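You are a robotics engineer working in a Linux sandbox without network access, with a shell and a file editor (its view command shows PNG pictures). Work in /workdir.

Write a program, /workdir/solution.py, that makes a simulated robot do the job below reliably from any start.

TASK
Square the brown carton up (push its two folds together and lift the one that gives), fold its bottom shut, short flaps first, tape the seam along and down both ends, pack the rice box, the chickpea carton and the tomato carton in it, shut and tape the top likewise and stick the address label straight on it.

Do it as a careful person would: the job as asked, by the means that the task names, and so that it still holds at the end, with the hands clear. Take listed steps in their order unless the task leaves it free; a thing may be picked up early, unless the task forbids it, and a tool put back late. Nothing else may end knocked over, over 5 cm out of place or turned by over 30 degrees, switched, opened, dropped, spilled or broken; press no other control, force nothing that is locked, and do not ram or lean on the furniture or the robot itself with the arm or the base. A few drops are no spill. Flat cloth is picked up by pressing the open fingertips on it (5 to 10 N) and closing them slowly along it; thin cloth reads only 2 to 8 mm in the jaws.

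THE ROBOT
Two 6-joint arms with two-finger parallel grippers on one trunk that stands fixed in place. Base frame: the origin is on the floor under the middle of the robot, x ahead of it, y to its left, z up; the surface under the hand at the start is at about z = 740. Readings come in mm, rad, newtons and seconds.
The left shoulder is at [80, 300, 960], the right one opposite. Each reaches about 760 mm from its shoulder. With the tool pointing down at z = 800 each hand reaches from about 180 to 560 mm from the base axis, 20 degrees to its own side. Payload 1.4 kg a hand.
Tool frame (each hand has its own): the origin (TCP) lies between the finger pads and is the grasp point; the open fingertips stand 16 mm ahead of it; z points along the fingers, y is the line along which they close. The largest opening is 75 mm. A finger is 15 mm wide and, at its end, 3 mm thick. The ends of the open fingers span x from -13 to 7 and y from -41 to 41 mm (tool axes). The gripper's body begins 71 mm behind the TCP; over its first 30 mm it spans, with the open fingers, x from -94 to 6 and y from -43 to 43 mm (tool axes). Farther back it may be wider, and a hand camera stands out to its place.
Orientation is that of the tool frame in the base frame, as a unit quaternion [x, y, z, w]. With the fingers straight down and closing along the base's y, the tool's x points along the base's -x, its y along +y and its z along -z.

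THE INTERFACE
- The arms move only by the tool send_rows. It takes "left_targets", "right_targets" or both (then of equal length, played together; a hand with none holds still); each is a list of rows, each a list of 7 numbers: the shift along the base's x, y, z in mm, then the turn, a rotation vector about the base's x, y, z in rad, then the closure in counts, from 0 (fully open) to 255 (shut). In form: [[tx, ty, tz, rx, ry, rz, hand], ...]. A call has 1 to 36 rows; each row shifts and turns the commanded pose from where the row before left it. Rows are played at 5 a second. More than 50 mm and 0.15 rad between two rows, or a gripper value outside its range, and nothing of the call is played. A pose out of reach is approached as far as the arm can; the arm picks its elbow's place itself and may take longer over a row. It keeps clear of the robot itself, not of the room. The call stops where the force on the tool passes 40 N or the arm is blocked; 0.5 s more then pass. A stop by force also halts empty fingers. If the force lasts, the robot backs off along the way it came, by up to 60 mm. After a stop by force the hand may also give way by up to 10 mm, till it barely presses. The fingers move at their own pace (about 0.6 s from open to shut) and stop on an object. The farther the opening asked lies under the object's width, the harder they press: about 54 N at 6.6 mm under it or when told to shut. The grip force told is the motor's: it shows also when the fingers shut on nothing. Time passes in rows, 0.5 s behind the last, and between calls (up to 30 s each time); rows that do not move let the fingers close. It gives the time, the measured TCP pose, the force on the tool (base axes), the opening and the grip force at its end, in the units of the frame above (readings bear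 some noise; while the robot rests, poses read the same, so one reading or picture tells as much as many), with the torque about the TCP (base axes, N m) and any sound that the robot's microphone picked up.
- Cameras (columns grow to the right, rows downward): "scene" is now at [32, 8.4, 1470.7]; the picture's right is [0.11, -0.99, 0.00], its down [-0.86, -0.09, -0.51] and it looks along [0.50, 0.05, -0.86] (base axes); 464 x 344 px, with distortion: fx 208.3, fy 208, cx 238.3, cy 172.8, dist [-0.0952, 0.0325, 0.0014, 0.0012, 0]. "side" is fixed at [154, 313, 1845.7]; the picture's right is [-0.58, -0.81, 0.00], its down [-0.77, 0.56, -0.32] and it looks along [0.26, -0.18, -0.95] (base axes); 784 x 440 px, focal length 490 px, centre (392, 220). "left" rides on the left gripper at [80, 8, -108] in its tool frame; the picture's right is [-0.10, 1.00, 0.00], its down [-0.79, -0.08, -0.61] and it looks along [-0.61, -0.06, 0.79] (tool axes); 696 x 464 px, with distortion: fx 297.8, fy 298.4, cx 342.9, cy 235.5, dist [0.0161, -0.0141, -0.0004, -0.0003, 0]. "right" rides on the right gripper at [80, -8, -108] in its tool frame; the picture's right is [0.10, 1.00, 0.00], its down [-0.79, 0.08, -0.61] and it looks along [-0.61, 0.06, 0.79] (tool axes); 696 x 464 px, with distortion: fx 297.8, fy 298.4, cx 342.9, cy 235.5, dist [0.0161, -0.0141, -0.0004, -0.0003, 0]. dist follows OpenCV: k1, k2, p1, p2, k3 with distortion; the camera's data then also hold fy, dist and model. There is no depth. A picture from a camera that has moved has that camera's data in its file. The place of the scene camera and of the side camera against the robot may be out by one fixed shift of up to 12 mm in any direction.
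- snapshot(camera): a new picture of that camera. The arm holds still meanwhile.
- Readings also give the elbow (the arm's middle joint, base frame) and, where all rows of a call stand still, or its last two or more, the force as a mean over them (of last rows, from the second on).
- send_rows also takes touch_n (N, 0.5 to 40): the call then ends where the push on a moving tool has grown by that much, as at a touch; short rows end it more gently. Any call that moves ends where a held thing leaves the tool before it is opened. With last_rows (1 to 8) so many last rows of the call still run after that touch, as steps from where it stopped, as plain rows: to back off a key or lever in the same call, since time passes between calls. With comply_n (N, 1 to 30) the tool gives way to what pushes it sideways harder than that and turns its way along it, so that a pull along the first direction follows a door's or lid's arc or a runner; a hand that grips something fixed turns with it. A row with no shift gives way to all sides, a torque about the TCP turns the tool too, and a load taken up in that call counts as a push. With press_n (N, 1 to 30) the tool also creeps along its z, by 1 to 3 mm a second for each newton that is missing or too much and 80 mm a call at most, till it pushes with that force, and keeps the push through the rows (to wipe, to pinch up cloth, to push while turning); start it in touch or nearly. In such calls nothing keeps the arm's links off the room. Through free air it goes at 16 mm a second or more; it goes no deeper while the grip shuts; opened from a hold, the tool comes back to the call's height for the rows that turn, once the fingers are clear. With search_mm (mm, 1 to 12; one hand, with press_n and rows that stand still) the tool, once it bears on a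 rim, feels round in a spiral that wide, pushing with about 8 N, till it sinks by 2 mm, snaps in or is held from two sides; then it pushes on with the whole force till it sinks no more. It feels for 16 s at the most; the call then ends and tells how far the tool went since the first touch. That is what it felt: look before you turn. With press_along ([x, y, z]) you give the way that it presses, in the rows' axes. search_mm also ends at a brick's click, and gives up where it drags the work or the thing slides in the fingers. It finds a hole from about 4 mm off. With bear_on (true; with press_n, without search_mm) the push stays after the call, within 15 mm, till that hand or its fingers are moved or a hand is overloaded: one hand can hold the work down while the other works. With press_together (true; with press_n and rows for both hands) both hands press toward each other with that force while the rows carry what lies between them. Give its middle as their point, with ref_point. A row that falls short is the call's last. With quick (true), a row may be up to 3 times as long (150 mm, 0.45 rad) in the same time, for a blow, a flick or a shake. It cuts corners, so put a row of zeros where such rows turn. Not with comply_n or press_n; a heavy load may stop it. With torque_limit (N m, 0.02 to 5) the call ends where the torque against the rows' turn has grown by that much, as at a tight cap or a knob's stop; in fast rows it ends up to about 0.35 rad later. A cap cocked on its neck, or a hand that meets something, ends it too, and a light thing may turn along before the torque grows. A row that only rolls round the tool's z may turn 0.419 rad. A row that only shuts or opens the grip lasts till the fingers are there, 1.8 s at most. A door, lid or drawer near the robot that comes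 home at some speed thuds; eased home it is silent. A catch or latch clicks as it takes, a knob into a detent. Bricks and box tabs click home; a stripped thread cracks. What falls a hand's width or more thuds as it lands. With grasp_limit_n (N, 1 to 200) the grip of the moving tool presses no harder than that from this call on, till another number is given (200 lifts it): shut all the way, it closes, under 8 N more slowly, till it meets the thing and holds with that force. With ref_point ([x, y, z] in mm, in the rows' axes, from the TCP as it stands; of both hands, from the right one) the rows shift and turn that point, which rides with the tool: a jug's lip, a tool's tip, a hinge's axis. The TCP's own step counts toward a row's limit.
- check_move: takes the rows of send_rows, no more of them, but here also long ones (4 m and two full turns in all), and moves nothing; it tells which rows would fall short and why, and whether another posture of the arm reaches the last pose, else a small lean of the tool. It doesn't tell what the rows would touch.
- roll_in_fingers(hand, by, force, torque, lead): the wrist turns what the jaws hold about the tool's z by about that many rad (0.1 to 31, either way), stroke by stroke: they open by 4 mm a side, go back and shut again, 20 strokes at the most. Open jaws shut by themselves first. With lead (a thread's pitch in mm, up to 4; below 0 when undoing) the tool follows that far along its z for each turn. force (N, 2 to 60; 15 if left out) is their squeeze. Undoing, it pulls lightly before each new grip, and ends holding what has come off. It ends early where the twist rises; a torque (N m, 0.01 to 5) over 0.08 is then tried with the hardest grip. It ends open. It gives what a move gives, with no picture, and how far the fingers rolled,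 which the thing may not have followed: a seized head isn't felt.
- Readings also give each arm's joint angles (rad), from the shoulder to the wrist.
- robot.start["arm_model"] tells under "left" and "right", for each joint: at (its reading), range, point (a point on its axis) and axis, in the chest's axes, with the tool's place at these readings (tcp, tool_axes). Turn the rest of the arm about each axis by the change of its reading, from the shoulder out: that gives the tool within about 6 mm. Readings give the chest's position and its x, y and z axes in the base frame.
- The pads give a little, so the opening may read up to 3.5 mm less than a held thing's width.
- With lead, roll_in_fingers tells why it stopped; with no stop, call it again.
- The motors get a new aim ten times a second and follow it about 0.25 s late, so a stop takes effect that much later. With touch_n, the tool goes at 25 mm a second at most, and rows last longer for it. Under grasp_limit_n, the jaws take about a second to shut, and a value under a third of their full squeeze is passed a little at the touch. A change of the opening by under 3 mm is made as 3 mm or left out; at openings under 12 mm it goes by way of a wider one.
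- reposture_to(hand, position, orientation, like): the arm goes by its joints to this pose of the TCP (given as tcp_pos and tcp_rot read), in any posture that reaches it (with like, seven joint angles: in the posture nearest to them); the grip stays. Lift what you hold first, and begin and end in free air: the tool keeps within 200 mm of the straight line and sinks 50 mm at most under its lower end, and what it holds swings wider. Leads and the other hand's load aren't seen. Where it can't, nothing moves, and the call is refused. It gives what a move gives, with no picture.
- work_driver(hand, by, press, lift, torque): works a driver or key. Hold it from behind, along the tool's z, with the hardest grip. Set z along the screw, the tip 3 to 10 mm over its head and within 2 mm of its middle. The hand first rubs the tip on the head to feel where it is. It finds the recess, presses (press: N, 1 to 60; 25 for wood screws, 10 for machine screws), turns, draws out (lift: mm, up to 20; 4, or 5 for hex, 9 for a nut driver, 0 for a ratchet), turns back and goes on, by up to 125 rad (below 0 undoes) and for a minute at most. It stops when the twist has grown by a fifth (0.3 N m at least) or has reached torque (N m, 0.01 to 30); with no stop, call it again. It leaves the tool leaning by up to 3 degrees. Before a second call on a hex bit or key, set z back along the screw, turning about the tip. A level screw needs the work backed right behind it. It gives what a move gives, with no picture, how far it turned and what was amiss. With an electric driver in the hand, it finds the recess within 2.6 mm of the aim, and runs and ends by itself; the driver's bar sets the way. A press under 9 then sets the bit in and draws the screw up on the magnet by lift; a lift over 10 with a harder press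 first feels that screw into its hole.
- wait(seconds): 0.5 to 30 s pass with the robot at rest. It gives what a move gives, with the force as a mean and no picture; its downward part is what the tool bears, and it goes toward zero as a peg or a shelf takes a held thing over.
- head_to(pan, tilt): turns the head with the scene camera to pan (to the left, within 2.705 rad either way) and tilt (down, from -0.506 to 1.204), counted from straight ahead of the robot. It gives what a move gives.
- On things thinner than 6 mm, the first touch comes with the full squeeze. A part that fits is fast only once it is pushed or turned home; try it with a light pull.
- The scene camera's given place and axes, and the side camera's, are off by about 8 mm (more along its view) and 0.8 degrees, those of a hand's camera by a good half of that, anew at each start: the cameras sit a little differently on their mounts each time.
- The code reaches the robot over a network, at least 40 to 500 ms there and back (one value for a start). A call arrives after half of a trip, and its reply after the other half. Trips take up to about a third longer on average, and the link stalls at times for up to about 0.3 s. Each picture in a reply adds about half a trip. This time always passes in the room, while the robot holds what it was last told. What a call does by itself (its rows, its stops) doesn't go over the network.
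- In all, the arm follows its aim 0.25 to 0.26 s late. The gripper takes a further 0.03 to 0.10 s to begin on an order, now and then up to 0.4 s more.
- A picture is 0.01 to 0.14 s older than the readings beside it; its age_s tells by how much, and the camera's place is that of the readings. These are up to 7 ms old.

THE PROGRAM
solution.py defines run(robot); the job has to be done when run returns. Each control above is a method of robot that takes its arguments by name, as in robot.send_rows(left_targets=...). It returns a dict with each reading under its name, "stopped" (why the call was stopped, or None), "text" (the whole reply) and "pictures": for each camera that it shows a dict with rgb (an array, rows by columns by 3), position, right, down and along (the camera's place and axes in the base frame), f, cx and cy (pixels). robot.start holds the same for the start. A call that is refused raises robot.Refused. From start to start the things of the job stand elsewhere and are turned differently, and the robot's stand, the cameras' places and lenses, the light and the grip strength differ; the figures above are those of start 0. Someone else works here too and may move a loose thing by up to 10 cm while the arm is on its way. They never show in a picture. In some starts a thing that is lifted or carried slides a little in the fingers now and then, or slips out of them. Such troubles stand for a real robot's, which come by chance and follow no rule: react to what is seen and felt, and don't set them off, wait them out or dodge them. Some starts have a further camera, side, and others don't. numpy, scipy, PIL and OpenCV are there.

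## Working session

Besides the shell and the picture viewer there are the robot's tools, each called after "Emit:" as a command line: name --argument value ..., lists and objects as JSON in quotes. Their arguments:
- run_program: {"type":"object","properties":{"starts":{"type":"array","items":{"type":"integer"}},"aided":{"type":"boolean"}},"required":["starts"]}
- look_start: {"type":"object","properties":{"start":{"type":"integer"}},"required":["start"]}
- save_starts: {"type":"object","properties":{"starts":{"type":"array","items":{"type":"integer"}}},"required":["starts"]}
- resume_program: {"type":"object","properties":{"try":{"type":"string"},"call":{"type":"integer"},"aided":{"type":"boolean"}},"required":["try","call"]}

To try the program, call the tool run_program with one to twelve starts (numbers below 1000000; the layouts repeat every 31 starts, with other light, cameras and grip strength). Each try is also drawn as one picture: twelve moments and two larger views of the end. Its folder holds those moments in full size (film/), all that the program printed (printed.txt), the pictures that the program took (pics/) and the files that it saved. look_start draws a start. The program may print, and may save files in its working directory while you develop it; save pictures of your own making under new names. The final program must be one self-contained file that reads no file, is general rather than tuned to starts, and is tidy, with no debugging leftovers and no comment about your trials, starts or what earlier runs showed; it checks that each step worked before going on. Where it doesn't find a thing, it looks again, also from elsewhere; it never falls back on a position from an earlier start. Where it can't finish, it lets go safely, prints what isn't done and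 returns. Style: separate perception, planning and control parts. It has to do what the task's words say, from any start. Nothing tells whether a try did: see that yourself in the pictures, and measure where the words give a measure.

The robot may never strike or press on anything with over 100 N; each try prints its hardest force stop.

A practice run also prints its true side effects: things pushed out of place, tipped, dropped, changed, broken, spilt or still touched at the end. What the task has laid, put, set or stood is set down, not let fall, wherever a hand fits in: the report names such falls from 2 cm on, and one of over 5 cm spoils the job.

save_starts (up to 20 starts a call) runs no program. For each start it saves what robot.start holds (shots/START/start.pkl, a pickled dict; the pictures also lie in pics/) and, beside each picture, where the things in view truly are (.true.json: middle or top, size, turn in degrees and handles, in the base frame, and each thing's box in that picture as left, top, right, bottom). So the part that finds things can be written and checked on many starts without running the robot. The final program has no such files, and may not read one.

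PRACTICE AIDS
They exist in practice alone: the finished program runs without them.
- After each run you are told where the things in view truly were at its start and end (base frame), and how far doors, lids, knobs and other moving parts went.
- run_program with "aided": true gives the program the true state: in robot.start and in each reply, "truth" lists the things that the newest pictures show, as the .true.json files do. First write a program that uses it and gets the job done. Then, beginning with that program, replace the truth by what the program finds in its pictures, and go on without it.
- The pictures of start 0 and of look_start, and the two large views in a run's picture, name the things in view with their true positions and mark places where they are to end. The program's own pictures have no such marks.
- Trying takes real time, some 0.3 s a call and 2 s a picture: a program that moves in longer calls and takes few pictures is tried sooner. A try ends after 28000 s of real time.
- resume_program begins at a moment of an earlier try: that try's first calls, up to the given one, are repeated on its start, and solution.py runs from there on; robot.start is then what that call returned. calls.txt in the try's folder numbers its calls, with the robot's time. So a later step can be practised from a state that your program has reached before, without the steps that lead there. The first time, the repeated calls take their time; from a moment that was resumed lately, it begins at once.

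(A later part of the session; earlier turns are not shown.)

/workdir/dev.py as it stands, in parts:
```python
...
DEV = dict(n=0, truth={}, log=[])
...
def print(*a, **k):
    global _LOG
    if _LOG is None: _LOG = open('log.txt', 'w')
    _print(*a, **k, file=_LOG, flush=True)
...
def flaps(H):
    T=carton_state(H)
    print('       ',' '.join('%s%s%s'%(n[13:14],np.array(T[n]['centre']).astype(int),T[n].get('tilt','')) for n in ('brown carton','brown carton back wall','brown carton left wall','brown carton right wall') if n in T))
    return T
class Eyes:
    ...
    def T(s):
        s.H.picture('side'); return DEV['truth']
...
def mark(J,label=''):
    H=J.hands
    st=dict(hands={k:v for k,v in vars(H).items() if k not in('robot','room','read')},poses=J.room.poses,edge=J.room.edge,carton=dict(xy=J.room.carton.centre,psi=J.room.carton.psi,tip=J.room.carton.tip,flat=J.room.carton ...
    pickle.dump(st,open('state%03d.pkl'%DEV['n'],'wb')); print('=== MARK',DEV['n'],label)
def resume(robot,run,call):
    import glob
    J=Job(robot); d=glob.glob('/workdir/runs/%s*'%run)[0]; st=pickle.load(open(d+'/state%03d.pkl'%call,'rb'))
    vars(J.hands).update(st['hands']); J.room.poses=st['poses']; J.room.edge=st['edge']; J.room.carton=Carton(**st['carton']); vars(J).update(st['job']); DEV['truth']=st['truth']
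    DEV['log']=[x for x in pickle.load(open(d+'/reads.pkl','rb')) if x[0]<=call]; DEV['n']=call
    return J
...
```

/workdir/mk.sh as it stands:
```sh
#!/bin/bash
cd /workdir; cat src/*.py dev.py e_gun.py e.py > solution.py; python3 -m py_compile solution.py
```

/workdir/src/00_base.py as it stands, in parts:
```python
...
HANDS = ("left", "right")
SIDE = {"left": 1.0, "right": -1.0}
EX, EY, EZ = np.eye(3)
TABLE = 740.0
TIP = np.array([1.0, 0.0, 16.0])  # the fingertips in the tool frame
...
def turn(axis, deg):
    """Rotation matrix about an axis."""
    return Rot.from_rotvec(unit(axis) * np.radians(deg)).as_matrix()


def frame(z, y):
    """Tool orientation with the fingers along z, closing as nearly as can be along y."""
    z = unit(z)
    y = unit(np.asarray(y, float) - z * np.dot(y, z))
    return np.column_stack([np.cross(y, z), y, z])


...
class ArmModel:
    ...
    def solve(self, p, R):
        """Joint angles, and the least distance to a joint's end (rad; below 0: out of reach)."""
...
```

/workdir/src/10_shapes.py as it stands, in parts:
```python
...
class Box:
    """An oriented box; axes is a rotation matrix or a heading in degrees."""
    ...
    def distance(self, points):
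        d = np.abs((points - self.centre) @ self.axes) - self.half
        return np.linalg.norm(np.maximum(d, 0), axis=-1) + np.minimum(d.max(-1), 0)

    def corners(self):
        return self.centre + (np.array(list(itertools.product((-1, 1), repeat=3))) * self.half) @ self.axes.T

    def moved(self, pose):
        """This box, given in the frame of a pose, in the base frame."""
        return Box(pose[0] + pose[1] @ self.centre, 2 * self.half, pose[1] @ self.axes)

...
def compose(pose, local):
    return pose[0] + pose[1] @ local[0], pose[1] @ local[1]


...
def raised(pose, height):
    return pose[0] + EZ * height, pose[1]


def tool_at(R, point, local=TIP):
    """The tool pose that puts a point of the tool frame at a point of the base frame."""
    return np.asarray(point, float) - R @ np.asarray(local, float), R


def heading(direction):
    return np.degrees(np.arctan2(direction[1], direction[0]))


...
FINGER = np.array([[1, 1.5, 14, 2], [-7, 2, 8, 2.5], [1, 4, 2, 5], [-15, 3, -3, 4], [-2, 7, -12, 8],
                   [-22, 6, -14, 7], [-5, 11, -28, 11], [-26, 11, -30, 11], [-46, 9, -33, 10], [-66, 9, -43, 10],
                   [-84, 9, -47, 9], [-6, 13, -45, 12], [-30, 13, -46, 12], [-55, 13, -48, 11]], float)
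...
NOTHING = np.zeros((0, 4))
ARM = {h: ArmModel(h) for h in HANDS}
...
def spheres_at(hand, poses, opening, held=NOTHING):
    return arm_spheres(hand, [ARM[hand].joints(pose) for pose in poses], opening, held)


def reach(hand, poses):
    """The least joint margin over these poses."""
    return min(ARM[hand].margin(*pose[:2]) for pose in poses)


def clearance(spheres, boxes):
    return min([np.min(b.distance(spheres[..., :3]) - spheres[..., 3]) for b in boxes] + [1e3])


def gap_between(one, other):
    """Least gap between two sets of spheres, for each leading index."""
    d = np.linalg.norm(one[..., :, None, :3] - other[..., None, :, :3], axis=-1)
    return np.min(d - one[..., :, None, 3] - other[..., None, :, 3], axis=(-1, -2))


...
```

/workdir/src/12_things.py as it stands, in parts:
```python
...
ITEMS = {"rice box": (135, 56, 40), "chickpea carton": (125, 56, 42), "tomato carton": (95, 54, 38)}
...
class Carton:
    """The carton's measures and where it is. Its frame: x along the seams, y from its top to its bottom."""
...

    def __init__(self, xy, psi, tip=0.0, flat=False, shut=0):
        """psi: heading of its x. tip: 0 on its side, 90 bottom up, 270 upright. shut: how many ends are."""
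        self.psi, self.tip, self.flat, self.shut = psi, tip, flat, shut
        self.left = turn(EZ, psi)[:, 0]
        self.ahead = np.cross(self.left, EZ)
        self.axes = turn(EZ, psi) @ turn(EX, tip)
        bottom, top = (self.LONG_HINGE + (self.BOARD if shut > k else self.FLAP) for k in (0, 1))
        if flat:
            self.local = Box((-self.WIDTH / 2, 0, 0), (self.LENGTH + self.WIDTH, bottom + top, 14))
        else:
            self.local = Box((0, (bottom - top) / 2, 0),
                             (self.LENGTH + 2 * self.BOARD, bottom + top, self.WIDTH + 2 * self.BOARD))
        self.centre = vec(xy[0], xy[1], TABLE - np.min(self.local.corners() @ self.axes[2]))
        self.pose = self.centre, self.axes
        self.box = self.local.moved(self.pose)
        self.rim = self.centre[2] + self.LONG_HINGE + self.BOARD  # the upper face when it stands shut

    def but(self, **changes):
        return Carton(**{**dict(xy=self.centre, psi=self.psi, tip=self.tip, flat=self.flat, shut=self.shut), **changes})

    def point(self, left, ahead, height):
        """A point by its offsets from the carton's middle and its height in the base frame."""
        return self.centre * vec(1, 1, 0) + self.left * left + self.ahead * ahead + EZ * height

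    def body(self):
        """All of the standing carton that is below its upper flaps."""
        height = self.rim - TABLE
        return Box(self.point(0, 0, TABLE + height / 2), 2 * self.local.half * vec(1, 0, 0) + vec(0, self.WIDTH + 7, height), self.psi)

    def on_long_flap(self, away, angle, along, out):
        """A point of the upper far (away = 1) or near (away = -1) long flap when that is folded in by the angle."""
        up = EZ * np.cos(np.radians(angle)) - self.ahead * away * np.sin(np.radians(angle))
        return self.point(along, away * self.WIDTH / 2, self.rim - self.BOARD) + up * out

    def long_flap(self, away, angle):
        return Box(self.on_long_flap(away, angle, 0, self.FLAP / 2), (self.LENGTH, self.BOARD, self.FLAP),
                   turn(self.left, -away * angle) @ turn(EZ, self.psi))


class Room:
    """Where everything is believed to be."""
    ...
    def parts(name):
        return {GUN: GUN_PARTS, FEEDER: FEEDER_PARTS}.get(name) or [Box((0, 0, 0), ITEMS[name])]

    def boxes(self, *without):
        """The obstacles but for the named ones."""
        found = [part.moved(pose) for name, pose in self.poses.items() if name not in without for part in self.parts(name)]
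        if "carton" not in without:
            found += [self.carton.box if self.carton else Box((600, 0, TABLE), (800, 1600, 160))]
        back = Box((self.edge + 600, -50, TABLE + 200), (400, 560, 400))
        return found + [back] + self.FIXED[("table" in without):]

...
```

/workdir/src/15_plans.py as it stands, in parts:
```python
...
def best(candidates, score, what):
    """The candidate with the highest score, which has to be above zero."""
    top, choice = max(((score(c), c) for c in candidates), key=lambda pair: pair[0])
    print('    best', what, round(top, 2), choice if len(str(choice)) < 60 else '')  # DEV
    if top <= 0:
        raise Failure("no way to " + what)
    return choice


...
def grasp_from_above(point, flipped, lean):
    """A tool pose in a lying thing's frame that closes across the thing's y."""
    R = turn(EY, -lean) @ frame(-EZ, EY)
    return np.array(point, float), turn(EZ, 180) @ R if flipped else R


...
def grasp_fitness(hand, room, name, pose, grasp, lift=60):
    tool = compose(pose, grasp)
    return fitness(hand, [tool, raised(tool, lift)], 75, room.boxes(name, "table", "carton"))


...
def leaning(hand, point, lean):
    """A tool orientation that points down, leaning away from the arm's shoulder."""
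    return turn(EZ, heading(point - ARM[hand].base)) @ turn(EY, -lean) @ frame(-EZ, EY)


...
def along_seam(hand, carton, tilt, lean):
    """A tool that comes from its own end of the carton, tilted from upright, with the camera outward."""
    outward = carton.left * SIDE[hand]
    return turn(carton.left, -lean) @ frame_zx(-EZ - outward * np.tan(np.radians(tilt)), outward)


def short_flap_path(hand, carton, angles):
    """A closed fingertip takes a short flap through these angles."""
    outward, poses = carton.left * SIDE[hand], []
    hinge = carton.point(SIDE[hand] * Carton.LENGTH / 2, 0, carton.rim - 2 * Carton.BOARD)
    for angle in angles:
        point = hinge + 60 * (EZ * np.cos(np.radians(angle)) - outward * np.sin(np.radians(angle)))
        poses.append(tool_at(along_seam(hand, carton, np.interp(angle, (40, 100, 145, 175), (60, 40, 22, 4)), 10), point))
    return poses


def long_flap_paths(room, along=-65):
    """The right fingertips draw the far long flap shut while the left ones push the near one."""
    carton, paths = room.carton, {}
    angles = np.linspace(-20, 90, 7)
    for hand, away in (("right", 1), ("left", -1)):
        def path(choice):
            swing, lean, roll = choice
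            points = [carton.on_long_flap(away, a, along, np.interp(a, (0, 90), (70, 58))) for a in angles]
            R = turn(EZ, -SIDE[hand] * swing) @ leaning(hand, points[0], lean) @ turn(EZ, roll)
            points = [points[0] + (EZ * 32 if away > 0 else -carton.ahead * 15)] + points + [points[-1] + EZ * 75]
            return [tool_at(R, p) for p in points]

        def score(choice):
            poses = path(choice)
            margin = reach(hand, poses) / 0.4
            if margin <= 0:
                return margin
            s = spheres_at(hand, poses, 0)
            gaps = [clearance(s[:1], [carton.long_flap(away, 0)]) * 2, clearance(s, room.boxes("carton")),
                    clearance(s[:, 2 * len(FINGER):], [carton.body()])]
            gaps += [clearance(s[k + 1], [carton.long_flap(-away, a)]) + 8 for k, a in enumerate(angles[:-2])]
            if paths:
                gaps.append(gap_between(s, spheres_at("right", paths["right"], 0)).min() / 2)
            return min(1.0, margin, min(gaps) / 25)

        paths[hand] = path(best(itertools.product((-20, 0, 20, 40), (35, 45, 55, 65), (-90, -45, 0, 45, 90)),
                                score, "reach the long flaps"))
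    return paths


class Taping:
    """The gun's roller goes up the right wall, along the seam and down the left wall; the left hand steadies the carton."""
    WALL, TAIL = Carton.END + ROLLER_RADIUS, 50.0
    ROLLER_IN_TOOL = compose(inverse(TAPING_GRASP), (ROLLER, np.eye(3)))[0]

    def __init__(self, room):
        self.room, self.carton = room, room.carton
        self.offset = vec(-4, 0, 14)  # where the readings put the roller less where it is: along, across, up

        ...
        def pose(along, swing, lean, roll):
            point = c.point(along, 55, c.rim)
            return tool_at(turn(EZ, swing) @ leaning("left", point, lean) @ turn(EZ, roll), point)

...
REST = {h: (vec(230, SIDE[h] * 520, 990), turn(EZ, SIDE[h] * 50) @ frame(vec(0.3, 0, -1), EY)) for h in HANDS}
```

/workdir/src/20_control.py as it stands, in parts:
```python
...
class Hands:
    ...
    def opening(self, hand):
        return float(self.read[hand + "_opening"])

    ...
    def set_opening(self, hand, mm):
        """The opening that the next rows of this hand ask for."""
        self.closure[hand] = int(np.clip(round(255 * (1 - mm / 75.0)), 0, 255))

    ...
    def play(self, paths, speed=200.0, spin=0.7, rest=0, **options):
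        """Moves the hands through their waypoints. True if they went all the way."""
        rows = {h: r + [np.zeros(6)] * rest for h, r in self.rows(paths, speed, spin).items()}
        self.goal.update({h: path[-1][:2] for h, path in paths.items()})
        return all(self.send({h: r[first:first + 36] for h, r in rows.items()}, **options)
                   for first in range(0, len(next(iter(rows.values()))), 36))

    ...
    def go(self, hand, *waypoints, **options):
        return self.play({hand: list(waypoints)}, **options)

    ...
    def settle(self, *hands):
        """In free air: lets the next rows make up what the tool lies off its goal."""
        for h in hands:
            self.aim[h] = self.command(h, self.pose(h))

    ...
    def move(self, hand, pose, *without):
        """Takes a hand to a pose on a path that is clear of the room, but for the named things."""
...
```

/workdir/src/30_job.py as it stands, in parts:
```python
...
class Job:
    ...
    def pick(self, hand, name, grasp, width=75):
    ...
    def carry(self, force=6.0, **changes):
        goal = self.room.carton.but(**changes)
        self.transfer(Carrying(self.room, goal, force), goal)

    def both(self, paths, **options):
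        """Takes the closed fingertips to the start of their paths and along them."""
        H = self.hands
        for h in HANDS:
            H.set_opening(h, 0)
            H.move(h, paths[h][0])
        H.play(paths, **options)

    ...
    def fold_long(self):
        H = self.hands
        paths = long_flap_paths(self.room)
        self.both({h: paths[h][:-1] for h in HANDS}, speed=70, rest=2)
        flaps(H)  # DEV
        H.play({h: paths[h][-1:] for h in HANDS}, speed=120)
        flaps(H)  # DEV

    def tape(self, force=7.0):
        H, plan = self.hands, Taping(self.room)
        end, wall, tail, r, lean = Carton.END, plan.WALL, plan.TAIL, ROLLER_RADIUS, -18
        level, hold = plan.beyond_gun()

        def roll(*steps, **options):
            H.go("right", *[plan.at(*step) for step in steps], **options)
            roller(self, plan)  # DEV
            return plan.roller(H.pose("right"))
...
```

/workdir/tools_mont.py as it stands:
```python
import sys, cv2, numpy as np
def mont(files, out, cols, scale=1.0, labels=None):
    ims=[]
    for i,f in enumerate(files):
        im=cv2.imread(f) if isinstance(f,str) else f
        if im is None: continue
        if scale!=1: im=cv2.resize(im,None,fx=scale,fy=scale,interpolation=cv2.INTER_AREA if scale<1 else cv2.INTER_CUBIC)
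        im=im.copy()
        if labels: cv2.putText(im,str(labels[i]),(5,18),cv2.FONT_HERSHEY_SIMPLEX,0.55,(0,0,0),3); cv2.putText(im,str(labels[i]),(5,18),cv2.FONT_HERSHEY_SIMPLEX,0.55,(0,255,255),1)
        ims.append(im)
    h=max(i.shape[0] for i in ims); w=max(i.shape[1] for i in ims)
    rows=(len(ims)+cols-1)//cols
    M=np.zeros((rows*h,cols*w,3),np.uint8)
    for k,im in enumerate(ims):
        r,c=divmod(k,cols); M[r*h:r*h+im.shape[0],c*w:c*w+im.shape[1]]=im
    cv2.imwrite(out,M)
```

```bash
cd /workdir; python3 - <<'E'
s=open('src/12_things.py').read()
s=s.replace('''    def long_flap(self, away, angle):''','''    def on_short_flap(self, side, angle, across, out):
        """A point of the upper left (side = 1) or right (side = -1) short flap when that is folded in by the angle."""
        up = EZ * np.cos(np.radians(angle)) - self.left * side * np.sin(np.radians(angle))
        return self.point(side * self.LENGTH / 2, across, self.rim - 2 * self.BOARD) + up * out

    def short_flap(self, side, angle):
        return Box(self.on_short_flap(side, angle, 0, self.FLAP / 2), (self.BOARD, self.WIDTH, self.FLAP),
                   turn(self.ahead, side * angle) @ turn(EZ, self.psi))

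    def shell(self, spread):
        """The walls and the flaps of the open carton."""
        height = 2 * self.LONG_HINGE
        return [part for k in (1, -1) for part in (
            Box(self.point(0, k * (self.WIDTH + self.BOARD) / 2, self.centre[2] + self.FLAP / 2),
                (self.LENGTH, self.BOARD, height + self.FLAP), self.psi),
            Box(self.point(k * (self.LENGTH + self.BOARD) / 2, 0, self.centre[2]), (self.BOARD, self.WIDTH, height), self.psi),
            self.short_flap(k, -spread))]

    def long_flap(self, away, angle):''')
open('src/12_things.py','w').write(s)
s=open('src/15_plans.py').read()
a=s.index('def short_flap_path'); b=s.index('def long_flap_paths')
s=s[:a]+'''def short_flap_path(hand, carton, angles):
    """A closed fingertip takes a short flap through these angles."""
    return [tool_at(along_seam(hand, carton, np.interp(angle, (-60, 40, 100, 145, 175), (75, 60, 40, 22, 4)), 10),
                    carton.on_short_flap(SIDE[hand], angle, 0, 60)) for angle in angles]


def spreading_path(hand, carton):
    """A closed fingertip bends a short flap outward."""
    R = turn(carton.ahead, -SIDE[hand] * 12) @ turn(carton.left, -18) @ frame(-EZ, carton.left)
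    poses = [tool_at(R, carton.on_short_flap(SIDE[hand], angle, 0, 62)) for angle in np.linspace(30, -80, 8)]
    return [raised(poses[0], 55)] + poses


class Packing:
    """An item's way over a spread short flap and down to its place near the right end, where the left flap misses it."""
    PLACES = {"rice box": ("left", 1, 0), "chickpea carton": ("left", -1, 0), "tomato carton": ("right", 0, 42)}
    ALONG, ACROSS, TILT, SPREAD = -33.0, 42.0, 13.0, 35.0

    def __init__(self, carton, name):
        self.carton, self.name = carton, name
        self.hand, self.away, self.floor = self.PLACES[name]

    def item(self, along, across, height, pitch=0.0):
        """The item's pose at a height over its place; near a wall it tilts so that the hand stays clear."""
        c, tilt = self.carton, self.TILT * across * self.away
        R = turn(c.left, tilt) @ turn(EZ, heading(-SIDE[self.hand] * c.left)) @ turn(EY, -pitch)
        low = np.min(Room.parts(self.name)[0].corners() @ R[2])
        return c.point(along, across * self.away * self.ACROSS, TABLE + 2 * c.BOARD + self.floor + height - low), R

    def way(self, grasp, pitch):
        side, over = SIDE[self.hand], 180 - self.floor
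        steps = [(side * 190, 0, over, pitch), (side * 50, 0, over - 15, pitch), (self.ALONG, 0.5, 70, pitch / 2),
                 (self.ALONG, 1, 45), (self.ALONG, 1, 0)]
        return [compose(self.item(*step), grasp) for step in steps]

    def grasps(self):
        height = ITEMS[self.name][2] / 2
        return [grasp_from_above((-back, 0, height - 6), False, lean) for lean in (15, 20, 25, 30) for back in (0, 12)]

    def fitness(self, grasp, pitch):
        way = self.way(grasp, pitch)
        spheres, shell = spheres_at(self.hand, way, 56), self.carton.shell(self.SPREAD)
        gaps = clearance(spheres[:3], shell), clearance(spheres[3:], shell[1:3] + shell[4:])
        return min(1.0, reach(self.hand, way) / 0.25, min(gaps) / 15)


'''+s[b:]
open('src/15_plans.py','w').write(s)
E
cat > t20.py <<'E'
from lib import *
import builtins
for name in ITEMS:
  print(name)
  for x in (420,440,460,480):
    o=''
    for y in (0,20,40,60,80):
        c=Carton((x,y),90,270,shut=1); P=Packing(c,name)
        f,g,p=max(((P.fitness(g,p),i,p) for i,g in enumerate(P.grasps()) for p in (0,10,20,30)))
        o+=' %5.2f(%d,%2d)'%(f,g,p)
    print(x,o)
for x in (420,440,460,480):
    o=''
    for y in (0,20,40,60,80):
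        c=Carton((x,y),90,270,shut=1)
        o+=' |'+' '.join('%5.2f'%v for v in (min(reach(h,spreading_path(h,c)) for h in HANDS),reach('left',short_flap_path('left',c,np.linspace(-60,172,12))),reach('right',short_flap_path('right',c,np.linspace(-60,100,12)))))
    print(x,o)
E
python3 t20.py
```

```text
rice box
420   0.14(6,30)  0.17(6,30)  0.21(4, 0)  0.23(2, 0)  0.25(1, 0)
440  -0.55(6,30) -0.21(6,30)  0.11(6,20)  0.17(6,10)  0.21(4, 0)
460  -1.08(7,30) -0.85(7,30) -0.61(6,30) -0.33(6,20) -0.07(6,10)
480  -1.77(7,30) -1.46(7,30) -1.18(7,30) -0.92(7,20) -0.77(7,20)
chickpea carton
420   0.24(0, 0)  0.24(1, 0)  0.24(0, 0)  0.24(0, 0)  0.24(1, 0)
440   0.24(1, 0)  0.24(0, 0)  0.24(1, 0)  0.24(0, 0)  0.24(1, 0)
460   0.24(0, 0)  0.24(0, 0)  0.24(0, 0)  0.24(0, 0)  0.24(0, 0)
480   0.23(3,30)  0.24(1, 0)  0.24(1, 0)  0.24(0, 0)  0.24(0, 0)
tomato carton
420  -0.15(0,30) -0.15(0,30) -0.15(0,30) -0.15(0,30) -0.15(0,30)
440  -0.15(0,30) -0.15(0,30) -0.15(0,30) -0.15(0,30) -0.15(0,30)
460  -0.15(0,30) -0.15(0,30) -0.15(0,30) -0.15(0,30) -0.22(0,30)
480  -0.15(0,30) -0.15(0,30) -0.15(0,30) -0.36(0,30) -0.44(5,30)
420  | 0.61  0.08  0.08 | 0.60 -0.12  0.22 | 0.58 -0.29  0.23 | 0.56 -0.43  0.25 | 0.53 -0.54  0.27
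440  | 0.58  0.10  0.10 | 0.56 -0.09  0.22 | 0.55 -0.26  0.23 | 0.52 -0.39  0.25 | 0.48 -0.50  0.27
460  | 0.54  0.12  0.12 | 0.53 -0.06  0.22 | 0.50 -0.23  0.23 | 0.43 -0.36  0.24 | 0.34 -0.47  0.27
480  | 0.50  0.14  0.14 | 0.44 -0.04  0.22 | 0.36 -0.20  0.23 | 0.28 -0.33  0.24 | 0.19 -0.44  0.26
```

```bash
cd /workdir; cat > t20.py <<'E'
from lib import *
c=Carton((450,20),90,270,shut=1)
for name in ITEMS:
    P=Packing(c,name)
    for gi,p in ((2,20),(4,20)):
        g=P.grasps()[gi]; print(name,gi,p)
        for w in P.way(g,p):
            s=spheres_at(P.hand,[w],56)[0]; q,m=ARM[P.hand].solve(*w)
            print('  ',w[0].astype(int),'m%.2f'%m,np.round(q,1),[(int(clearance(s,[b])),int(np.argmin(b.distance(s[:,:3])-s[:,3]))) for b in c.shell(35)])
for a in (-60,-40,0,100,172):
    for h in HANDS: print(a,h,np.round(ARM[h].solve(*short_flap_path(h,c,[a])[0])[0],2).tolist())
E
python3 t20.py
```

```text
rice box 2 20
   [450 214 982] m0.17 [-0.   0.5  1.3  1.4  0.9  1.5] [(93, 0), (139, 0), (60, 0), (93, 14), (329, 0), (329, 0)]
   [450  74 967] m0.50 [-0.4  0.5  1.3  1.   0.9  1.1] [(58, 2), (131, 0), (71, 49), (58, 16), (198, 0), (198, 0)]
   [472 -10 865] m0.21 [-0.6  1.   0.8  1.1  1.1  0.9] [(2, 13), (59, 49), (41, 49), (59, 25), (78, 1), (77, 1)]
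   [495 -13 831] m-0.37 [-0.6  1.4  0.2  1.5  1.2  1. ] [(3, 13), (38, 49), (26, 49), (52, 57), (50, 10), (50, 10)]
   [495 -13 786] m-0.30 [-0.6  1.4  0.2  1.5  1.2  1. ] [(-9, 50), (5, 49), (5, 49), (27, 57), (29, 10), (28, 10)]
rice box 4 20
   [450 214 982] m0.17 [0.  0.5 1.3 1.4 0.8 1.6] [(93, 0), (139, 0), (60, 14), (93, 14), (328, 0), (328, 0)]
   [450  74 967] m0.57 [-0.3  0.5  1.4  1.   0.8  1.1] [(58, 2), (132, 2), (61, 49), (58, 16), (197, 0), (198, 0)]
   [472 -10 865] m0.33 [-0.5  0.9  1.   1.   1.   0.9] [(2, 13), (47, 49), (31, 49), (59, 25), (77, 1), (77, 1)]
   [495 -13 831] m-0.26 [-0.5  1.4  0.2  1.5  1.1  1. ] [(-6, 13), (30, 49), (21, 49), (51, 57), (56, 10), (54, 10)]
   [495 -13 786] m-0.18 [-0.5  1.4  0.2  1.4  1.1  1. ] [(-12, 13), (1, 49), (1, 49), (26, 57), (30, 10), (29, 10)]
chickpea carton 2 20
   [450 215 982] m0.17 [-0.   0.5  1.3  1.4  0.9  1.5] [(94, 0), (139, 0), (60, 0), (94, 14), (329, 0), (329, 0)]
   [450  75 967] m0.50 [-0.4  0.5  1.3  1.   0.9  1.1] [(58, 2), (131, 0), (72, 49), (58, 16), (198, 0), (198, 14)]
   [427 -10 866] m0.94 [-0.7  0.6  1.5  0.6  1.2  0.9] [(59, 11), (60, 49), (41, 49), (2, 27), (78, 15), (77, 15)]
   [404 -12 833] m1.05 [-0.8  0.6  1.7  0.5  1.5  0.8] [(87, 6), (53, 49), (46, 49), (-12, 28), (48, 23), (42, 24)]
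   [404 -12 788] m1.20 [-0.8  0.7  1.7  0.3  1.5  0.8] [(87, 6), (20, 49), (20, 49), (-20, 42), (19, 24), (18, 24)]
chickpea carton 4 20
   [450 215 982] m0.17 [0.  0.5 1.3 1.4 0.8 1.6] [(93, 0), (139, 0), (60, 0), (93, 14), (329, 0), (328, 0)]
   [450  75 967] m0.57 [-0.3  0.5  1.4  1.   0.8  1.1] [(58, 2), (132, 2), (61, 49), (58, 16), (198, 0), (198, 14)]
   [427 -10 866] m1.04 [-0.6  0.6  1.6  0.5  1.1  0.9] [(59, 11), (48, 49), (31, 49), (2, 27), (78, 15), (77, 15)]
   [404 -12 833] m1.15 [-0.7  0.6  1.7  0.4  1.4  0.8] [(87, 6), (41, 49), (35, 49), (-12, 28), (55, 23), (50, 24)]
   [404 -12 788] m1.22 [-0.7  0.7  1.8  0.2  1.4  0.8] [(87, 6), (10, 49), (10, 49), (-21, 42), (26, 24), (26, 24)]
tomato carton 2 20
   [ 449 -174  973] m0.30 [ 0.1  0.4  1.4  1.2  2.3 -1.4] [(90, 14), (325, 0), (325, 0), (90, 0), (131, 0), (51, 14)]
   [450 -34 958] m0.57 [ 0.5  0.5  1.3  1.   2.2 -1. ] [(54, 16), (193, 0), (193, 14), (54, 2), (124, 14), (63, 49)]
   [450 -15 898] m0.61 [ 0.6  0.7  1.2  0.9  2.  -1. ] [(33, 25), (151, 1), (150, 1), (33, 11), (94, 16), (23, 49)]
   [450 -13 866] m0.48 [ 0.6  0.8  1.1  1.   1.9 -0.9] [(31, 25), (121, 24), (119, 24), (32, 11), (83, 4), (16, 49)]
   [450 -13 821] m0.61 [ 0.6  0.8  1.2  0.8  1.9 -0.9] [(31, 25), (93, 24), (93, 24), (32, 11), (41, 49), (-13, 49)]
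tomato carton 4 20
   [ 449 -174  973] m0.32 [ 0.1  0.4  1.4  1.2  2.4 -1.4] [(89, 14), (325, 0), (324, 0), (89, 0), (131, 0), (52, 0)]
   [450 -34 958] m0.66 [ 0.4  0.5  1.4  0.9  2.3 -1. ] [(54, 16), (192, 0), (192, 0), (54, 2), (124, 16), (52, 49)]
   [450 -15 898] m0.71 [ 0.5  0.6  1.3  0.8  2.1 -1. ] [(33, 25), (151, 1), (150, 1), (33, 11), (89, 49), (12, 49)]
   [450 -13 866] m0.60 [ 0.6  0.8  1.2  0.9  1.9 -0.9] [(31, 25), (129, 10), (127, 10), (32, 11), (75, 49), (3, 49)]
   [450 -13 821] m0.73 [ 0.6  0.8  1.3  0.8  1.9 -0.9] [(31, 25), (102, 10), (102, 10), (32, 11), (35, 49), (-16, 49)]
-60 left [0.15, 0.7, 1.66, 1.15, 0.28, 2.14]
-60 right [-0.04, 0.59, 1.83, 0.71, 2.88, -1.74]
-40 left [0.1, 0.58, 1.74, 0.96, 0.31, 1.9]
-40 right [0.01, 0.5, 1.88, 0.58, 2.83, -1.55]
0 left [-0.03, 0.42, 1.86, 0.61, 0.43, 1.49]
0 right [0.14, 0.39, 1.93, 0.36, 2.68, -1.26]
100 left [-0.36, 0.47, 1.89, 0.34, 0.98, 1.14]
100 right [0.45, 0.51, 1.83, 0.31, 2.12, -1.04]
172 left [-0.5, 0.64, 1.73, 0.57, 1.56, 1.08]
172 right [0.58, 0.71, 1.61, 0.62, 1.56, -1.0]
```

```bash
cd /workdir; python3 - <<'E'
s=open('src/15_plans.py').read()
s=s.replace("(-60, 40, 100, 145, 175), (75, 60, 40, 22, 4)","(40, 100, 145, 175), (60, 40, 22, 4)")
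s=s.replace("R = turn(c.left, tilt) @","R = turn(c.left, -tilt) @")
s=s.replace("for lean in (15, 20, 25, 30) for back in (0, 12)","for lean in (8, 14, 20, 26) for back in (-15, 0, 12)").replace("13.0, 35.0","13.0, 40.0")
open('src/15_plans.py','w').write(s)
E
cat > t20.py <<'E'
from lib import *
for name in ITEMS:
  print(name)
  for x in (420,440,460,480):
    o=''
    for y in (-20,0,20,40,60):
        c=Carton((x,y),90,270,shut=1); P=Packing(c,name)
        f,g,p=max(((P.fitness(g,p),i,p) for i,g in enumerate(P.grasps()) for p in (0,10,20,30)))
        o+=' %5.2f(%2d,%2d)'%(f,g,p)
    print(x,o)
c=Carton((450,20),90,270,shut=1)
for name,gi in zip(ITEMS,(7,4,3)):
    P=Packing(c,name)
    g=P.grasps()[gi]; print(name,gi)
    for w in P.way(g,20)[2:]:
        s=spheres_at(P.hand,[w],56)[0]; q,m=ARM[P.hand].solve(*w)
        print('  ',w[0].astype(int),'m%.2f'%m,[(int(clearance(s,[b])),int(np.argmin(b.distance(s[:,:3])-s[:,3]))) for b in c.shell(40)])
E
python3 t20.py
```

```text
rice box
420   1.00( 5,30)  1.00( 5,20)  1.00( 5, 0)  1.00( 5, 0)  0.99( 7, 0)
440   1.00( 5,30)  0.99( 7,10)  0.99( 7, 0)  0.94( 7, 0)  0.88( 7, 0)
460   0.97( 7,20)  0.87( 7, 0)  0.83( 7, 0)  0.77( 7, 0)  0.74( 9, 0)
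480   0.70( 9,30)  0.74( 9,10)  0.74( 9, 0)  0.66( 9, 0)  0.58( 9, 0)
chickpea carton
420   1.00( 7,30)  1.00( 7,20)  1.00( 7,10)  1.00( 7, 0)  0.98( 7, 0)
440   0.82( 9,30)  1.00( 7,10)  0.97( 7, 0)  0.91( 7, 0)  0.84( 7, 0)
460   0.55(10,30)  0.82( 9,20)  0.82( 9,10)  0.82( 9, 0)  0.75( 9, 0)
480   0.10(10,30)  0.52(10,20)  0.61( 9,10)  0.63( 9, 0)  0.54( 9, 0)
tomato carton
420   1.00( 3,20)  1.00( 3,30)  1.00( 3,30)  1.00( 3,30)  0.95( 3,30)
440   0.97( 3,10)  1.00( 3,30)  1.00( 3,30)  0.86( 3,30)  0.41( 4,30)
460   0.78( 3,10)  0.88( 3,20)  0.75( 2,30)  0.41( 4,30)  0.22( 6,30)
480   0.55( 3,10)  0.54( 2,30)  0.41( 4,30)  0.22( 6,30) -0.19( 6,30)
rice box 7
   [469 -10 865] m0.68 [(17, 11), (59, 49), (45, 49), (44, 27), (78, 15), (77, 15)]
   [488 -13 831] m0.58 [(3, 6), (51, 49), (47, 49), (58, 27), (46, 24), (41, 24)]
   [488 -13 786] m0.66 [(3, 6), (19, 49), (19, 49), (58, 27), (15, 24), (14, 24)]
chickpea carton 4
   [430 -10 866] m0.40 [(45, 13), (74, 49), (59, 49), (17, 25), (77, 3), (76, 10)]
   [411 -12 833] m0.17 [(44, 51), (68, 49), (63, 49), (3, 20), (38, 10), (33, 10)]
   [411 -12 788] m0.25 [(7, 51), (33, 49), (34, 49), (3, 20), (7, 10), (6, 10)]
tomato carton 3
   [450   0 901] m0.39 [(34, 25), (138, 1), (138, 1), (34, 11), (108, 49), (50, 49)]
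   [450   2 866] m0.26 [(31, 25), (101, 10), (99, 10), (32, 12), (91, 49), (47, 49)]
   [450   2 821] m0.38 [(31, 25), (71, 10), (71, 10), (32, 12), (46, 49), (17, 49)]
```

```bash
cd /workdir; python3 - <<'E'
s=open('src/15_plans.py').read()
s=s.replace('''def short_flap_path(hand, carton, angles):
    """A closed fingertip takes a short flap through these angles."""
    return [tool_at(along_seam(hand, carton, np.interp(angle, (40, 100, 145, 175), (60, 40, 22, 4)), 10),
                    carton.on_short_flap(SIDE[hand], angle, 0, 60)) for angle in angles]
''','''def short_flap_path(hand, carton, angles, across=0.0):
    """A closed fingertip takes a short flap through these angles."""
    return [tool_at(along_seam(hand, carton, np.interp(angle, (40, 100, 145, 175), (60, 40, 22, 4)), 10 - across / 5),
                    carton.on_short_flap(SIDE[hand], angle, across, 60)) for angle in angles]
''')
s=s.replace('''def long_flap_paths(room, along=-65):''','''def long_flap_paths(room, along, holding=None):''')
s=s.replace('''    angles = np.linspace(-20, 90, 7)
''','''    angles = np.array([-20, 0, 15, 30, 45, 68, 90])
''')
s=s.replace('''.min() / 2)
''','''.min() / 2)
            if paths and holding is not None:
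                gaps.append(gap_between(s[:6], holding).min() / 2)
''')
s=s.replace('''    def fitness(self, grasp, pitch):''','''    def choose(self, room):
        """The grasp, turned to suit how the item lies, and the way."""
        def score(choice):
            return min(fits[choice[0]][0], grasp_fitness(self.hand, room, self.name, room.poses[self.name], turned(*choice)))

        def turned(k, yaw):
            return compose((np.zeros(3), turn(EZ, yaw)), grasps[k])

        grasps = self.grasps()
        fits = [max((self.fitness(g, pitch) - pitch / 1000, pitch) for pitch in (0, 10, 20, 30)) for g in grasps]
        k, yaw = best(itertools.product(range(len(grasps)), (0, 180)), score, "pack the " + self.name)
        return turned(k, yaw), self.way(grasps[k], fits[k][1])

    def fitness(self, grasp, pitch):''')
open('src/15_plans.py','w').write(s)
s=open('src/12_things.py').read()
s=s.replace('''        self.box = self.local.moved(self.pose)
''','''        self.box = self.local.moved(self.pose)
        self.spread = False
''')
s=s.replace('''            found += [self.carton.box if self.carton else Box((600, 0, TABLE), (800, 1600, 160))]
''','''            found += self.carton.parts() if self.carton else [Box((600, 0, TABLE), (800, 1600, 160))]
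''')
s=s.replace('''        self.spread = False
''','')
s=s.replace('''tip=0.0, flat=False, shut=0):
        """psi: heading of its x. tip: 0 on its side, 90 bottom up, 270 upright. shut: how many ends are."""
        self.psi, self.tip, self.flat, self.shut = psi, tip, flat, shut
''','''tip=0.0, flat=False, shut=0, spread=0.0):
        """psi: heading of its x. tip: 0 on its side, 90 bottom up, 270 upright. shut: how many of its ends are.
        spread: how far the upper short flaps lean outward."""
        self.psi, self.tip, self.flat, self.shut, self.spread = psi, tip, flat, shut, spread
''')
s=s.replace("flat=self.flat, shut=self.shut), **changes})","flat=self.flat, shut=self.shut,\n                                spread=self.spread), **changes})")
s=s.replace('''    def body(self):''','''    def parts(self):
        return [self.box] + [self.short_flap(side, -self.spread) for side in (1, -1) if self.spread]

    def body(self):''')
s=s.replace("def shell(self, spread):","def shell(self):").replace("self.short_flap(k, -spread)","self.short_flap(k, -self.spread)")
open('src/12_things.py','w').write(s)
s=open('src/15_plans.py').read()
s=s.replace("self.carton.shell(self.SPREAD)","self.carton.shell()").replace("ALONG, ACROSS, TILT, SPREAD = -33.0, 42.0, 13.0, 40.0","ALONG, ACROSS, TILT = -33.0, 42.0, 13.0")
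open('src/15_plans.py','w').write(s)
s=open('dev.py').read()
s=s.replace("shut=J.room.carton.shut)","shut=J.room.carton.shut,spread=J.room.carton.spread)")
open('dev.py','w').write(s)
s=open('src/30_job.py').read()
s=s.replace("paths = long_flap_paths(self.room)\n","paths = long_flap_paths(self.room, -65)\n")
s=s.replace('''    def tape(self''','''    def spread(self):
        H, c = self.hands, self.room.carton
        paths = {h: spreading_path(h, c) for h in HANDS}
        self.both(paths, speed=90, rest=1)
        flaps(H)  # DEV
        H.play({h: [raised(paths[h][-2], 20), raised(paths[h][-3], 70)] for h in HANDS}, speed=120)
        H.settle(*HANDS)
        self.room.carton = c.but(spread=40.0)
        flaps(H)  # DEV

    def pack(self, name):
        H, plan = self.hands, Packing(self.room.carton, name)
        hand, (grasp, way) = plan.hand, plan.choose(self.room)
        self.pick(hand, name, grasp)
        self.eyes.find_carton()
        H.move(hand, way[0])
        H.go(hand, *way[1:-1], raised(way[-1], 12), speed=110, rest=1)
        flaps(H)  # DEV
        H.settle(hand)
        H.go(hand, raised(way[-1], -14), touch_n=4)
        flaps(H)  # DEV
        H.weight[hand], H.held[hand] = [], NOTHING
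        H.set_opening(hand, H.opening(hand) + 8)
        H.go(hand, H.pose(hand), rest=3)
        del self.holding[hand]
        flaps(H)  # DEV
        H.go(hand, *way[-2:0:-1], speed=120)
        H.settle(hand)
        flaps(H)  # DEV

    def shut_top(self):
        H, c = self.hands, self.room.carton
        angles, deep = np.linspace(-65, 85, 9), np.linspace(100, 172, 6)
        hold = short_flap_path("right", c, [97], 28)[0]
        paths = long_flap_paths(self.room, -50, spheres_at("right", [hold], 0))
        self.both({"left": short_flap_path("left", c, angles), "right": short_flap_path("right", c, angles, 28)}, speed=90)
        H.go("right", hold, hold + ([(-EZ * 8, TIP)],), speed=50)
        flaps(H)  # DEV
        H.go("left", *short_flap_path("left", c, deep), speed=70, rest=2)
        flaps(H)  # DEV
        H.go("left", *short_flap_path("left", c, deep[::-1]), raised(short_flap_path("left", c, [60])[0], 70), speed=120)
        H.settle("left")
        self.room.carton = c.but(spread=0.0)
        H.move("left", paths["left"][0])
        flaps(H)  # DEV
        H.go("left", *paths["left"][1:6], speed=70)
        flaps(H)  # DEV
        H.go("right", hold, (hold[0] - hold[1][:, 2] * 140, hold[1]), speed=140)
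        H.settle("right")
        flaps(H)  # DEV
        H.move("right", paths["right"][0])
        H.go("right", *paths["right"][1:6], speed=70)
        H.play({h: paths[h][6:-1] for h in HANDS}, speed=70, rest=2)
        flaps(H)  # DEV
        H.play({h: paths[h][-1:] for h in HANDS}, speed=120)
        H.settle(*HANDS)
        flaps(H)  # DEV

    def tape(self''')
open('src/30_job.py','w').write(s)
s=open('dev.py').read()
s=s.replace('''    print('       ',' '.join('%s%s%s'%(n[13:14]''','''    print('       ',' '.join('%s%s%s/%s'%(n[:4],np.array(T[n]['centre']).astype(int),int(T[n]['yaw']),T[n].get('tilt','')) for n in ITEMS if n in T and abs(T[n]['centre'][1])<150),' '.join('%s%s%s'%(n[13:14]''')
open('dev.py','w').write(s)
E
cat > e.py <<'E'
def exp(robot):
    J=resume(robot,'051_start20',194); H=J.hands; room=J.room
    room.carton=room.carton.but(shut=1)
    J.carry(xy=(450,0),psi=90)
    J.eyes.find_carton()
    J.spread(); mark(J,'spread')
    for n in ITEMS:
        J.pack(n)
        if n!='rice box': H.move(Packing.PLACES[n][0],REST[Packing.PLACES[n][0]])
        mark(J,n)
    J.eyes.find_carton()
    J.shut_top(); mark(J,'shut')
E
./mk.sh; python3 dry.py 20 051_start20 194 | cut -c1-200
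```

```text
    best carry the carton 1.0 30
    best carry the carton 1.0 30
=== MARK 207 spread
    best pack the rice box 0.97 (7, 0)
=== MARK 220 rice box
    best pack the chickpea carton 0.84 (7, 180)
=== MARK 234 chickpea carton
    best pack the tomato carton 0.96 (3, 180)
=== MARK 248 tomato carton
    best reach the long flaps 1.0 (-20, 35, -90)
    best reach the long flaps 0.06 (-20, 65, 90)
=== MARK 268 shut
71 {'hands': (3, 5)}
73 {'hands': (3, 3)}
calls 74 t 517.5000000000001
```

```bash
cd /workdir; python3 - <<'E'
s=open('src/15_plans.py').read()
a=s.index('def long_flap_paths'); b=s.index('class Taping')
s=s[:a]+'''def long_flap_paths(room, along, holding=None):
    """The right fingertips draw the far long flap shut while the left ones push the near one.

    holding: the spheres of the right hand, if that holds a short flap while the left one begins.
    """
    carton, angles = room.carton, (-20, 0, 15, 30, 45, 68, 90)

    def option(hand, away, swing, lean, roll):
        points = [carton.on_long_flap(away, a, along, np.interp(a, (0, 90), (70, 58))) for a in angles]
        R = turn(EZ, -SIDE[hand] * swing) @ leaning(hand, points[0], lean) @ turn(EZ, roll)
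        points = [points[0] + (EZ * 32 if away > 0 else -carton.ahead * 15)] + points + [points[-1] + EZ * 75]
        poses = [tool_at(R, p) for p in points]
        margin = reach(hand, poses) / 0.4
        if margin <= 0:
            return margin, poses, None
        s = spheres_at(hand, poses, 0)
        gaps = [clearance(s[:1], [carton.long_flap(away, 0)]) * 2, clearance(s, room.boxes("carton")),
                clearance(s[:, 2 * len(FINGER):], [carton.body()])]
        gaps += [clearance(s[k + 1], [carton.long_flap(-away, a)]) + 8 for k, a in enumerate(angles[:-2])]
        if hand == "left" and holding is not None:
            gaps.append(gap_between(s[:6], holding).min() / 2)
        return min(1.0, margin, min(gaps) / 25), poses, s

    def options(hand, away):
        choices = itertools.product((-20, 0, 20, 40), (35, 45, 55, 65), (-90, -45, 0, 45, 90))
        return [o for o in sorted((option(hand, away, *c) for c in choices), key=lambda o: -o[0])[:16] if o[0] > 0]

    left, right = best(itertools.product(options("left", -1), options("right", 1)),
                       lambda p: min(p[0][0], p[1][0], gap_between(p[0][2], p[1][2]).min() / 50), "reach the long flaps")
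    return {"left": left[1], "right": right[1]}


'''+s[b:]
s=s.replace("key=lambda pair: pair[0])\n    print","key=lambda pair: pair[0], default=(0, None))\n    print")
open('src/15_plans.py','w').write(s)
E
cat > t20.py <<'E'
from lib import *
room=Room(); 
for tip,xs in ((270,(440,460)),(90,(450,470))):
  for x in xs:
    c=room.carton=Carton((x,0),90,tip,shut=int(tip==270))
    hold=spheres_at('right',short_flap_path("right", c, [97], 28),0) if tip==270 else None
    for al in (-65,-45,-25,0):
        print(tip,x,al,end=' ')
        try: long_flap_paths(room,al,hold)
        except Failure: pass
E
python3 t20.py
```

```text
270 440 -65     best reach the long flaps 0.54 
270 440 -45     best reach the long flaps 0.63 
270 440 -25     best reach the long flaps 0.72 
270 440 0     best reach the long flaps 0.62 
270 460 -65     best reach the long flaps 0.54 
270 460 -45     best reach the long flaps 0.63 
270 460 -25     best reach the long flaps 0.71 
270 460 0     best reach the long flaps 0.6 
90 450 -65     best reach the long flaps 0.7 
90 450 -45     best reach the long flaps 0.59 
90 450 -25     best reach the long flaps 0.62 
90 450 0     best reach the long flaps 0.19 
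90 470 -65     best reach the long flaps 0.55 
90 470 -45     best reach the long flaps 0.58 
90 470 -25     best reach the long flaps 0.61 
90 470 0     best reach the long flaps 0.22 
```

```bash
cd /workdir; sed -i 's/long_flap_paths(self.room, -50, /long_flap_paths(self.room, -25, /' src/30_job.py; ./mk.sh; python3 dry.py 20 051_start20 194 | cut -c1-200 | tail -4
```

```text
=== MARK 248 tomato carton
    best reach the long flaps 0.71 
=== MARK 268 shut
calls 74 t 519.5000000000001
```

Emit:
resume_program --try "051_start20" --call 194 --aided true

```text
start 20: the program ran to its end; ended at 536 s after 82 calls; force stops 0; side effects: none; picture: runs/052_start20/film.png
truly, at the start (base frame, mm): brown carton middle [498.0, -26.0, 742.0], turned -85.0 degrees; rice box middle [381.0, 338.0, 760.0], turned 3.0 degrees; brown carton inside top [454.0, -30.0, 828.0], turned -85.0 degrees; chickpea carton middle [424.0, 209.0, 761.0], turned 163.0 degrees; tomato carton middle [335.0, -531.0, 759.0], turned 114.0 degrees; address label middle [658.0, 221.0, 815.0], turned -88.0 degrees; brown carton back bottom flap middle [419.0, -203.0, 752.0], turned to 0.0 degrees (shut 90.0, open 0.0); brown carton front bottom flap middle [405.0, -34.0, 742.0], turned to 0.0 degrees (shut 90.0, open 0.0); brown carton left bottom flap middle [406.0, 2.0, 749.0], turned to 0.0 degrees (shut 90.0, open 0.0); brown carton back wall middle [512.0, -195.0, 752.0], turned to 178.0 degrees (shut 90.0, open 0.0); brown carton left wall middle [496.0, 9.0, 749.0], turned to 2.0 degrees (shut 90.0, open 0.0); brown carton left top flap middle [585.0, 16.0, 749.0], turned to 0.0 degrees (shut 90.0, open 0.0); brown carton back top flap middle [606.0, -188.0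, 752.0], turned to 0.0 degrees (shut 90.0, open 0.0); label feeder middle [684.0, 222.0, 777.0], turned -88.0 degrees; brown carton front top flap middle [592.0, -19.0, 742.0], turned to 0.0 degrees (shut 90.0, open 0.0); red tape gun middle [556.0, -405.0, 769.0], turned 7.0 degrees
truly, at the end (base frame, mm): brown carton middle [547.0, -5.0, 792.0], turned -93.0 degrees; rice box middle [501.0, -31.0, 767.0], turned -94.0 degrees; chickpea carton middle [419.0, -28.0, 768.0], turned 89.0 degrees; tomato carton middle [457.0, -34.0, 808.0], turned -95.0 degrees; address label middle [658.0, 221.0, 815.0], turned -88.0 degrees; brown carton back top flap middle [405.0, -3.0, 873.0], turned to 45.7 degrees (shut 90.0, open 0.0); brown carton front top flap middle [516.0, -3.0, 873.0], turned to 46.2 degrees (shut 90.0, open 0.0); brown carton right top flap middle [454.0, -81.0, 840.0], turned to 88.8 degrees (shut 90.0, open 0.0); brown carton left top flap middle [467.0, 76.0, 837.0], turned to 93.3 degrees (shut 90.0, open 0.0); brown carton back wall middle [374.0, -1.0, 792.0], turned to 92.3 degrees (shut 90.0, open 0.0); brown carton back bottom flap middle [417.0, -3.0, 742.0], turned to 90.0 degrees (shut 90.0, open 0.0); brown carton front bottom flap middle [504.0, -2.0, 742.0], turned to 90.0 degrees (shut 90.0, open 0.0); brown carton left wall middle [468.0, 119.0, 792.0], turned to 87.7 degrees (shut 90.0, open 0.0); brown carton left bottom flap middle [467.0, 76.0, 745.0], turned to 89.7 degrees (shut 90.0, open 0.0); label feeder middle [684.0, 222.0, 777.0], turned -88.0 degrees; leaflet middle [850.0, -139.0, 873.0], turned -91.0 degrees
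truly, parts that move: brown carton back bottom flap turns from 90 (shut) to 0 (open) degrees: 0 at the start, 0 to 90.3 on the way, 90 at the end; brown carton front bottom flap turns from 90 (shut) to 0 (open) degrees: 0 at the start, 0 to 90.2 on the way, 90 at the end; brown carton left bottom flap turns from 90 (shut) to 0 (open) degrees: 0 at the start, 0 to 92.5 on the way, 89.7 at the end; brown carton back wall turns from 90 (shut) to 0 (open) degrees: 178 at the start, 92.3 to 178 on the way, 92.3 at the end; brown carton left wall turns from 90 (shut) to 0 (open) degrees: 2 at the start, 2 to 87.7 on the way, 87.7 at the end; brown carton left top flap turns from 90 (shut) to 0 (open) degrees: 0 at the start, -79.1 to 170.2 on the way, 93.3 at the end; brown carton back top flap turns from 90 (shut) to 0 (open) degrees: 0 at the start, 0 to 89.3 on the way, 45.7 at the end; brown carton front top flap turns from 90 (shut) to 0 (open) degrees: 0 at the start, -2 to 90.2 on the way, 46.2 at the end
```

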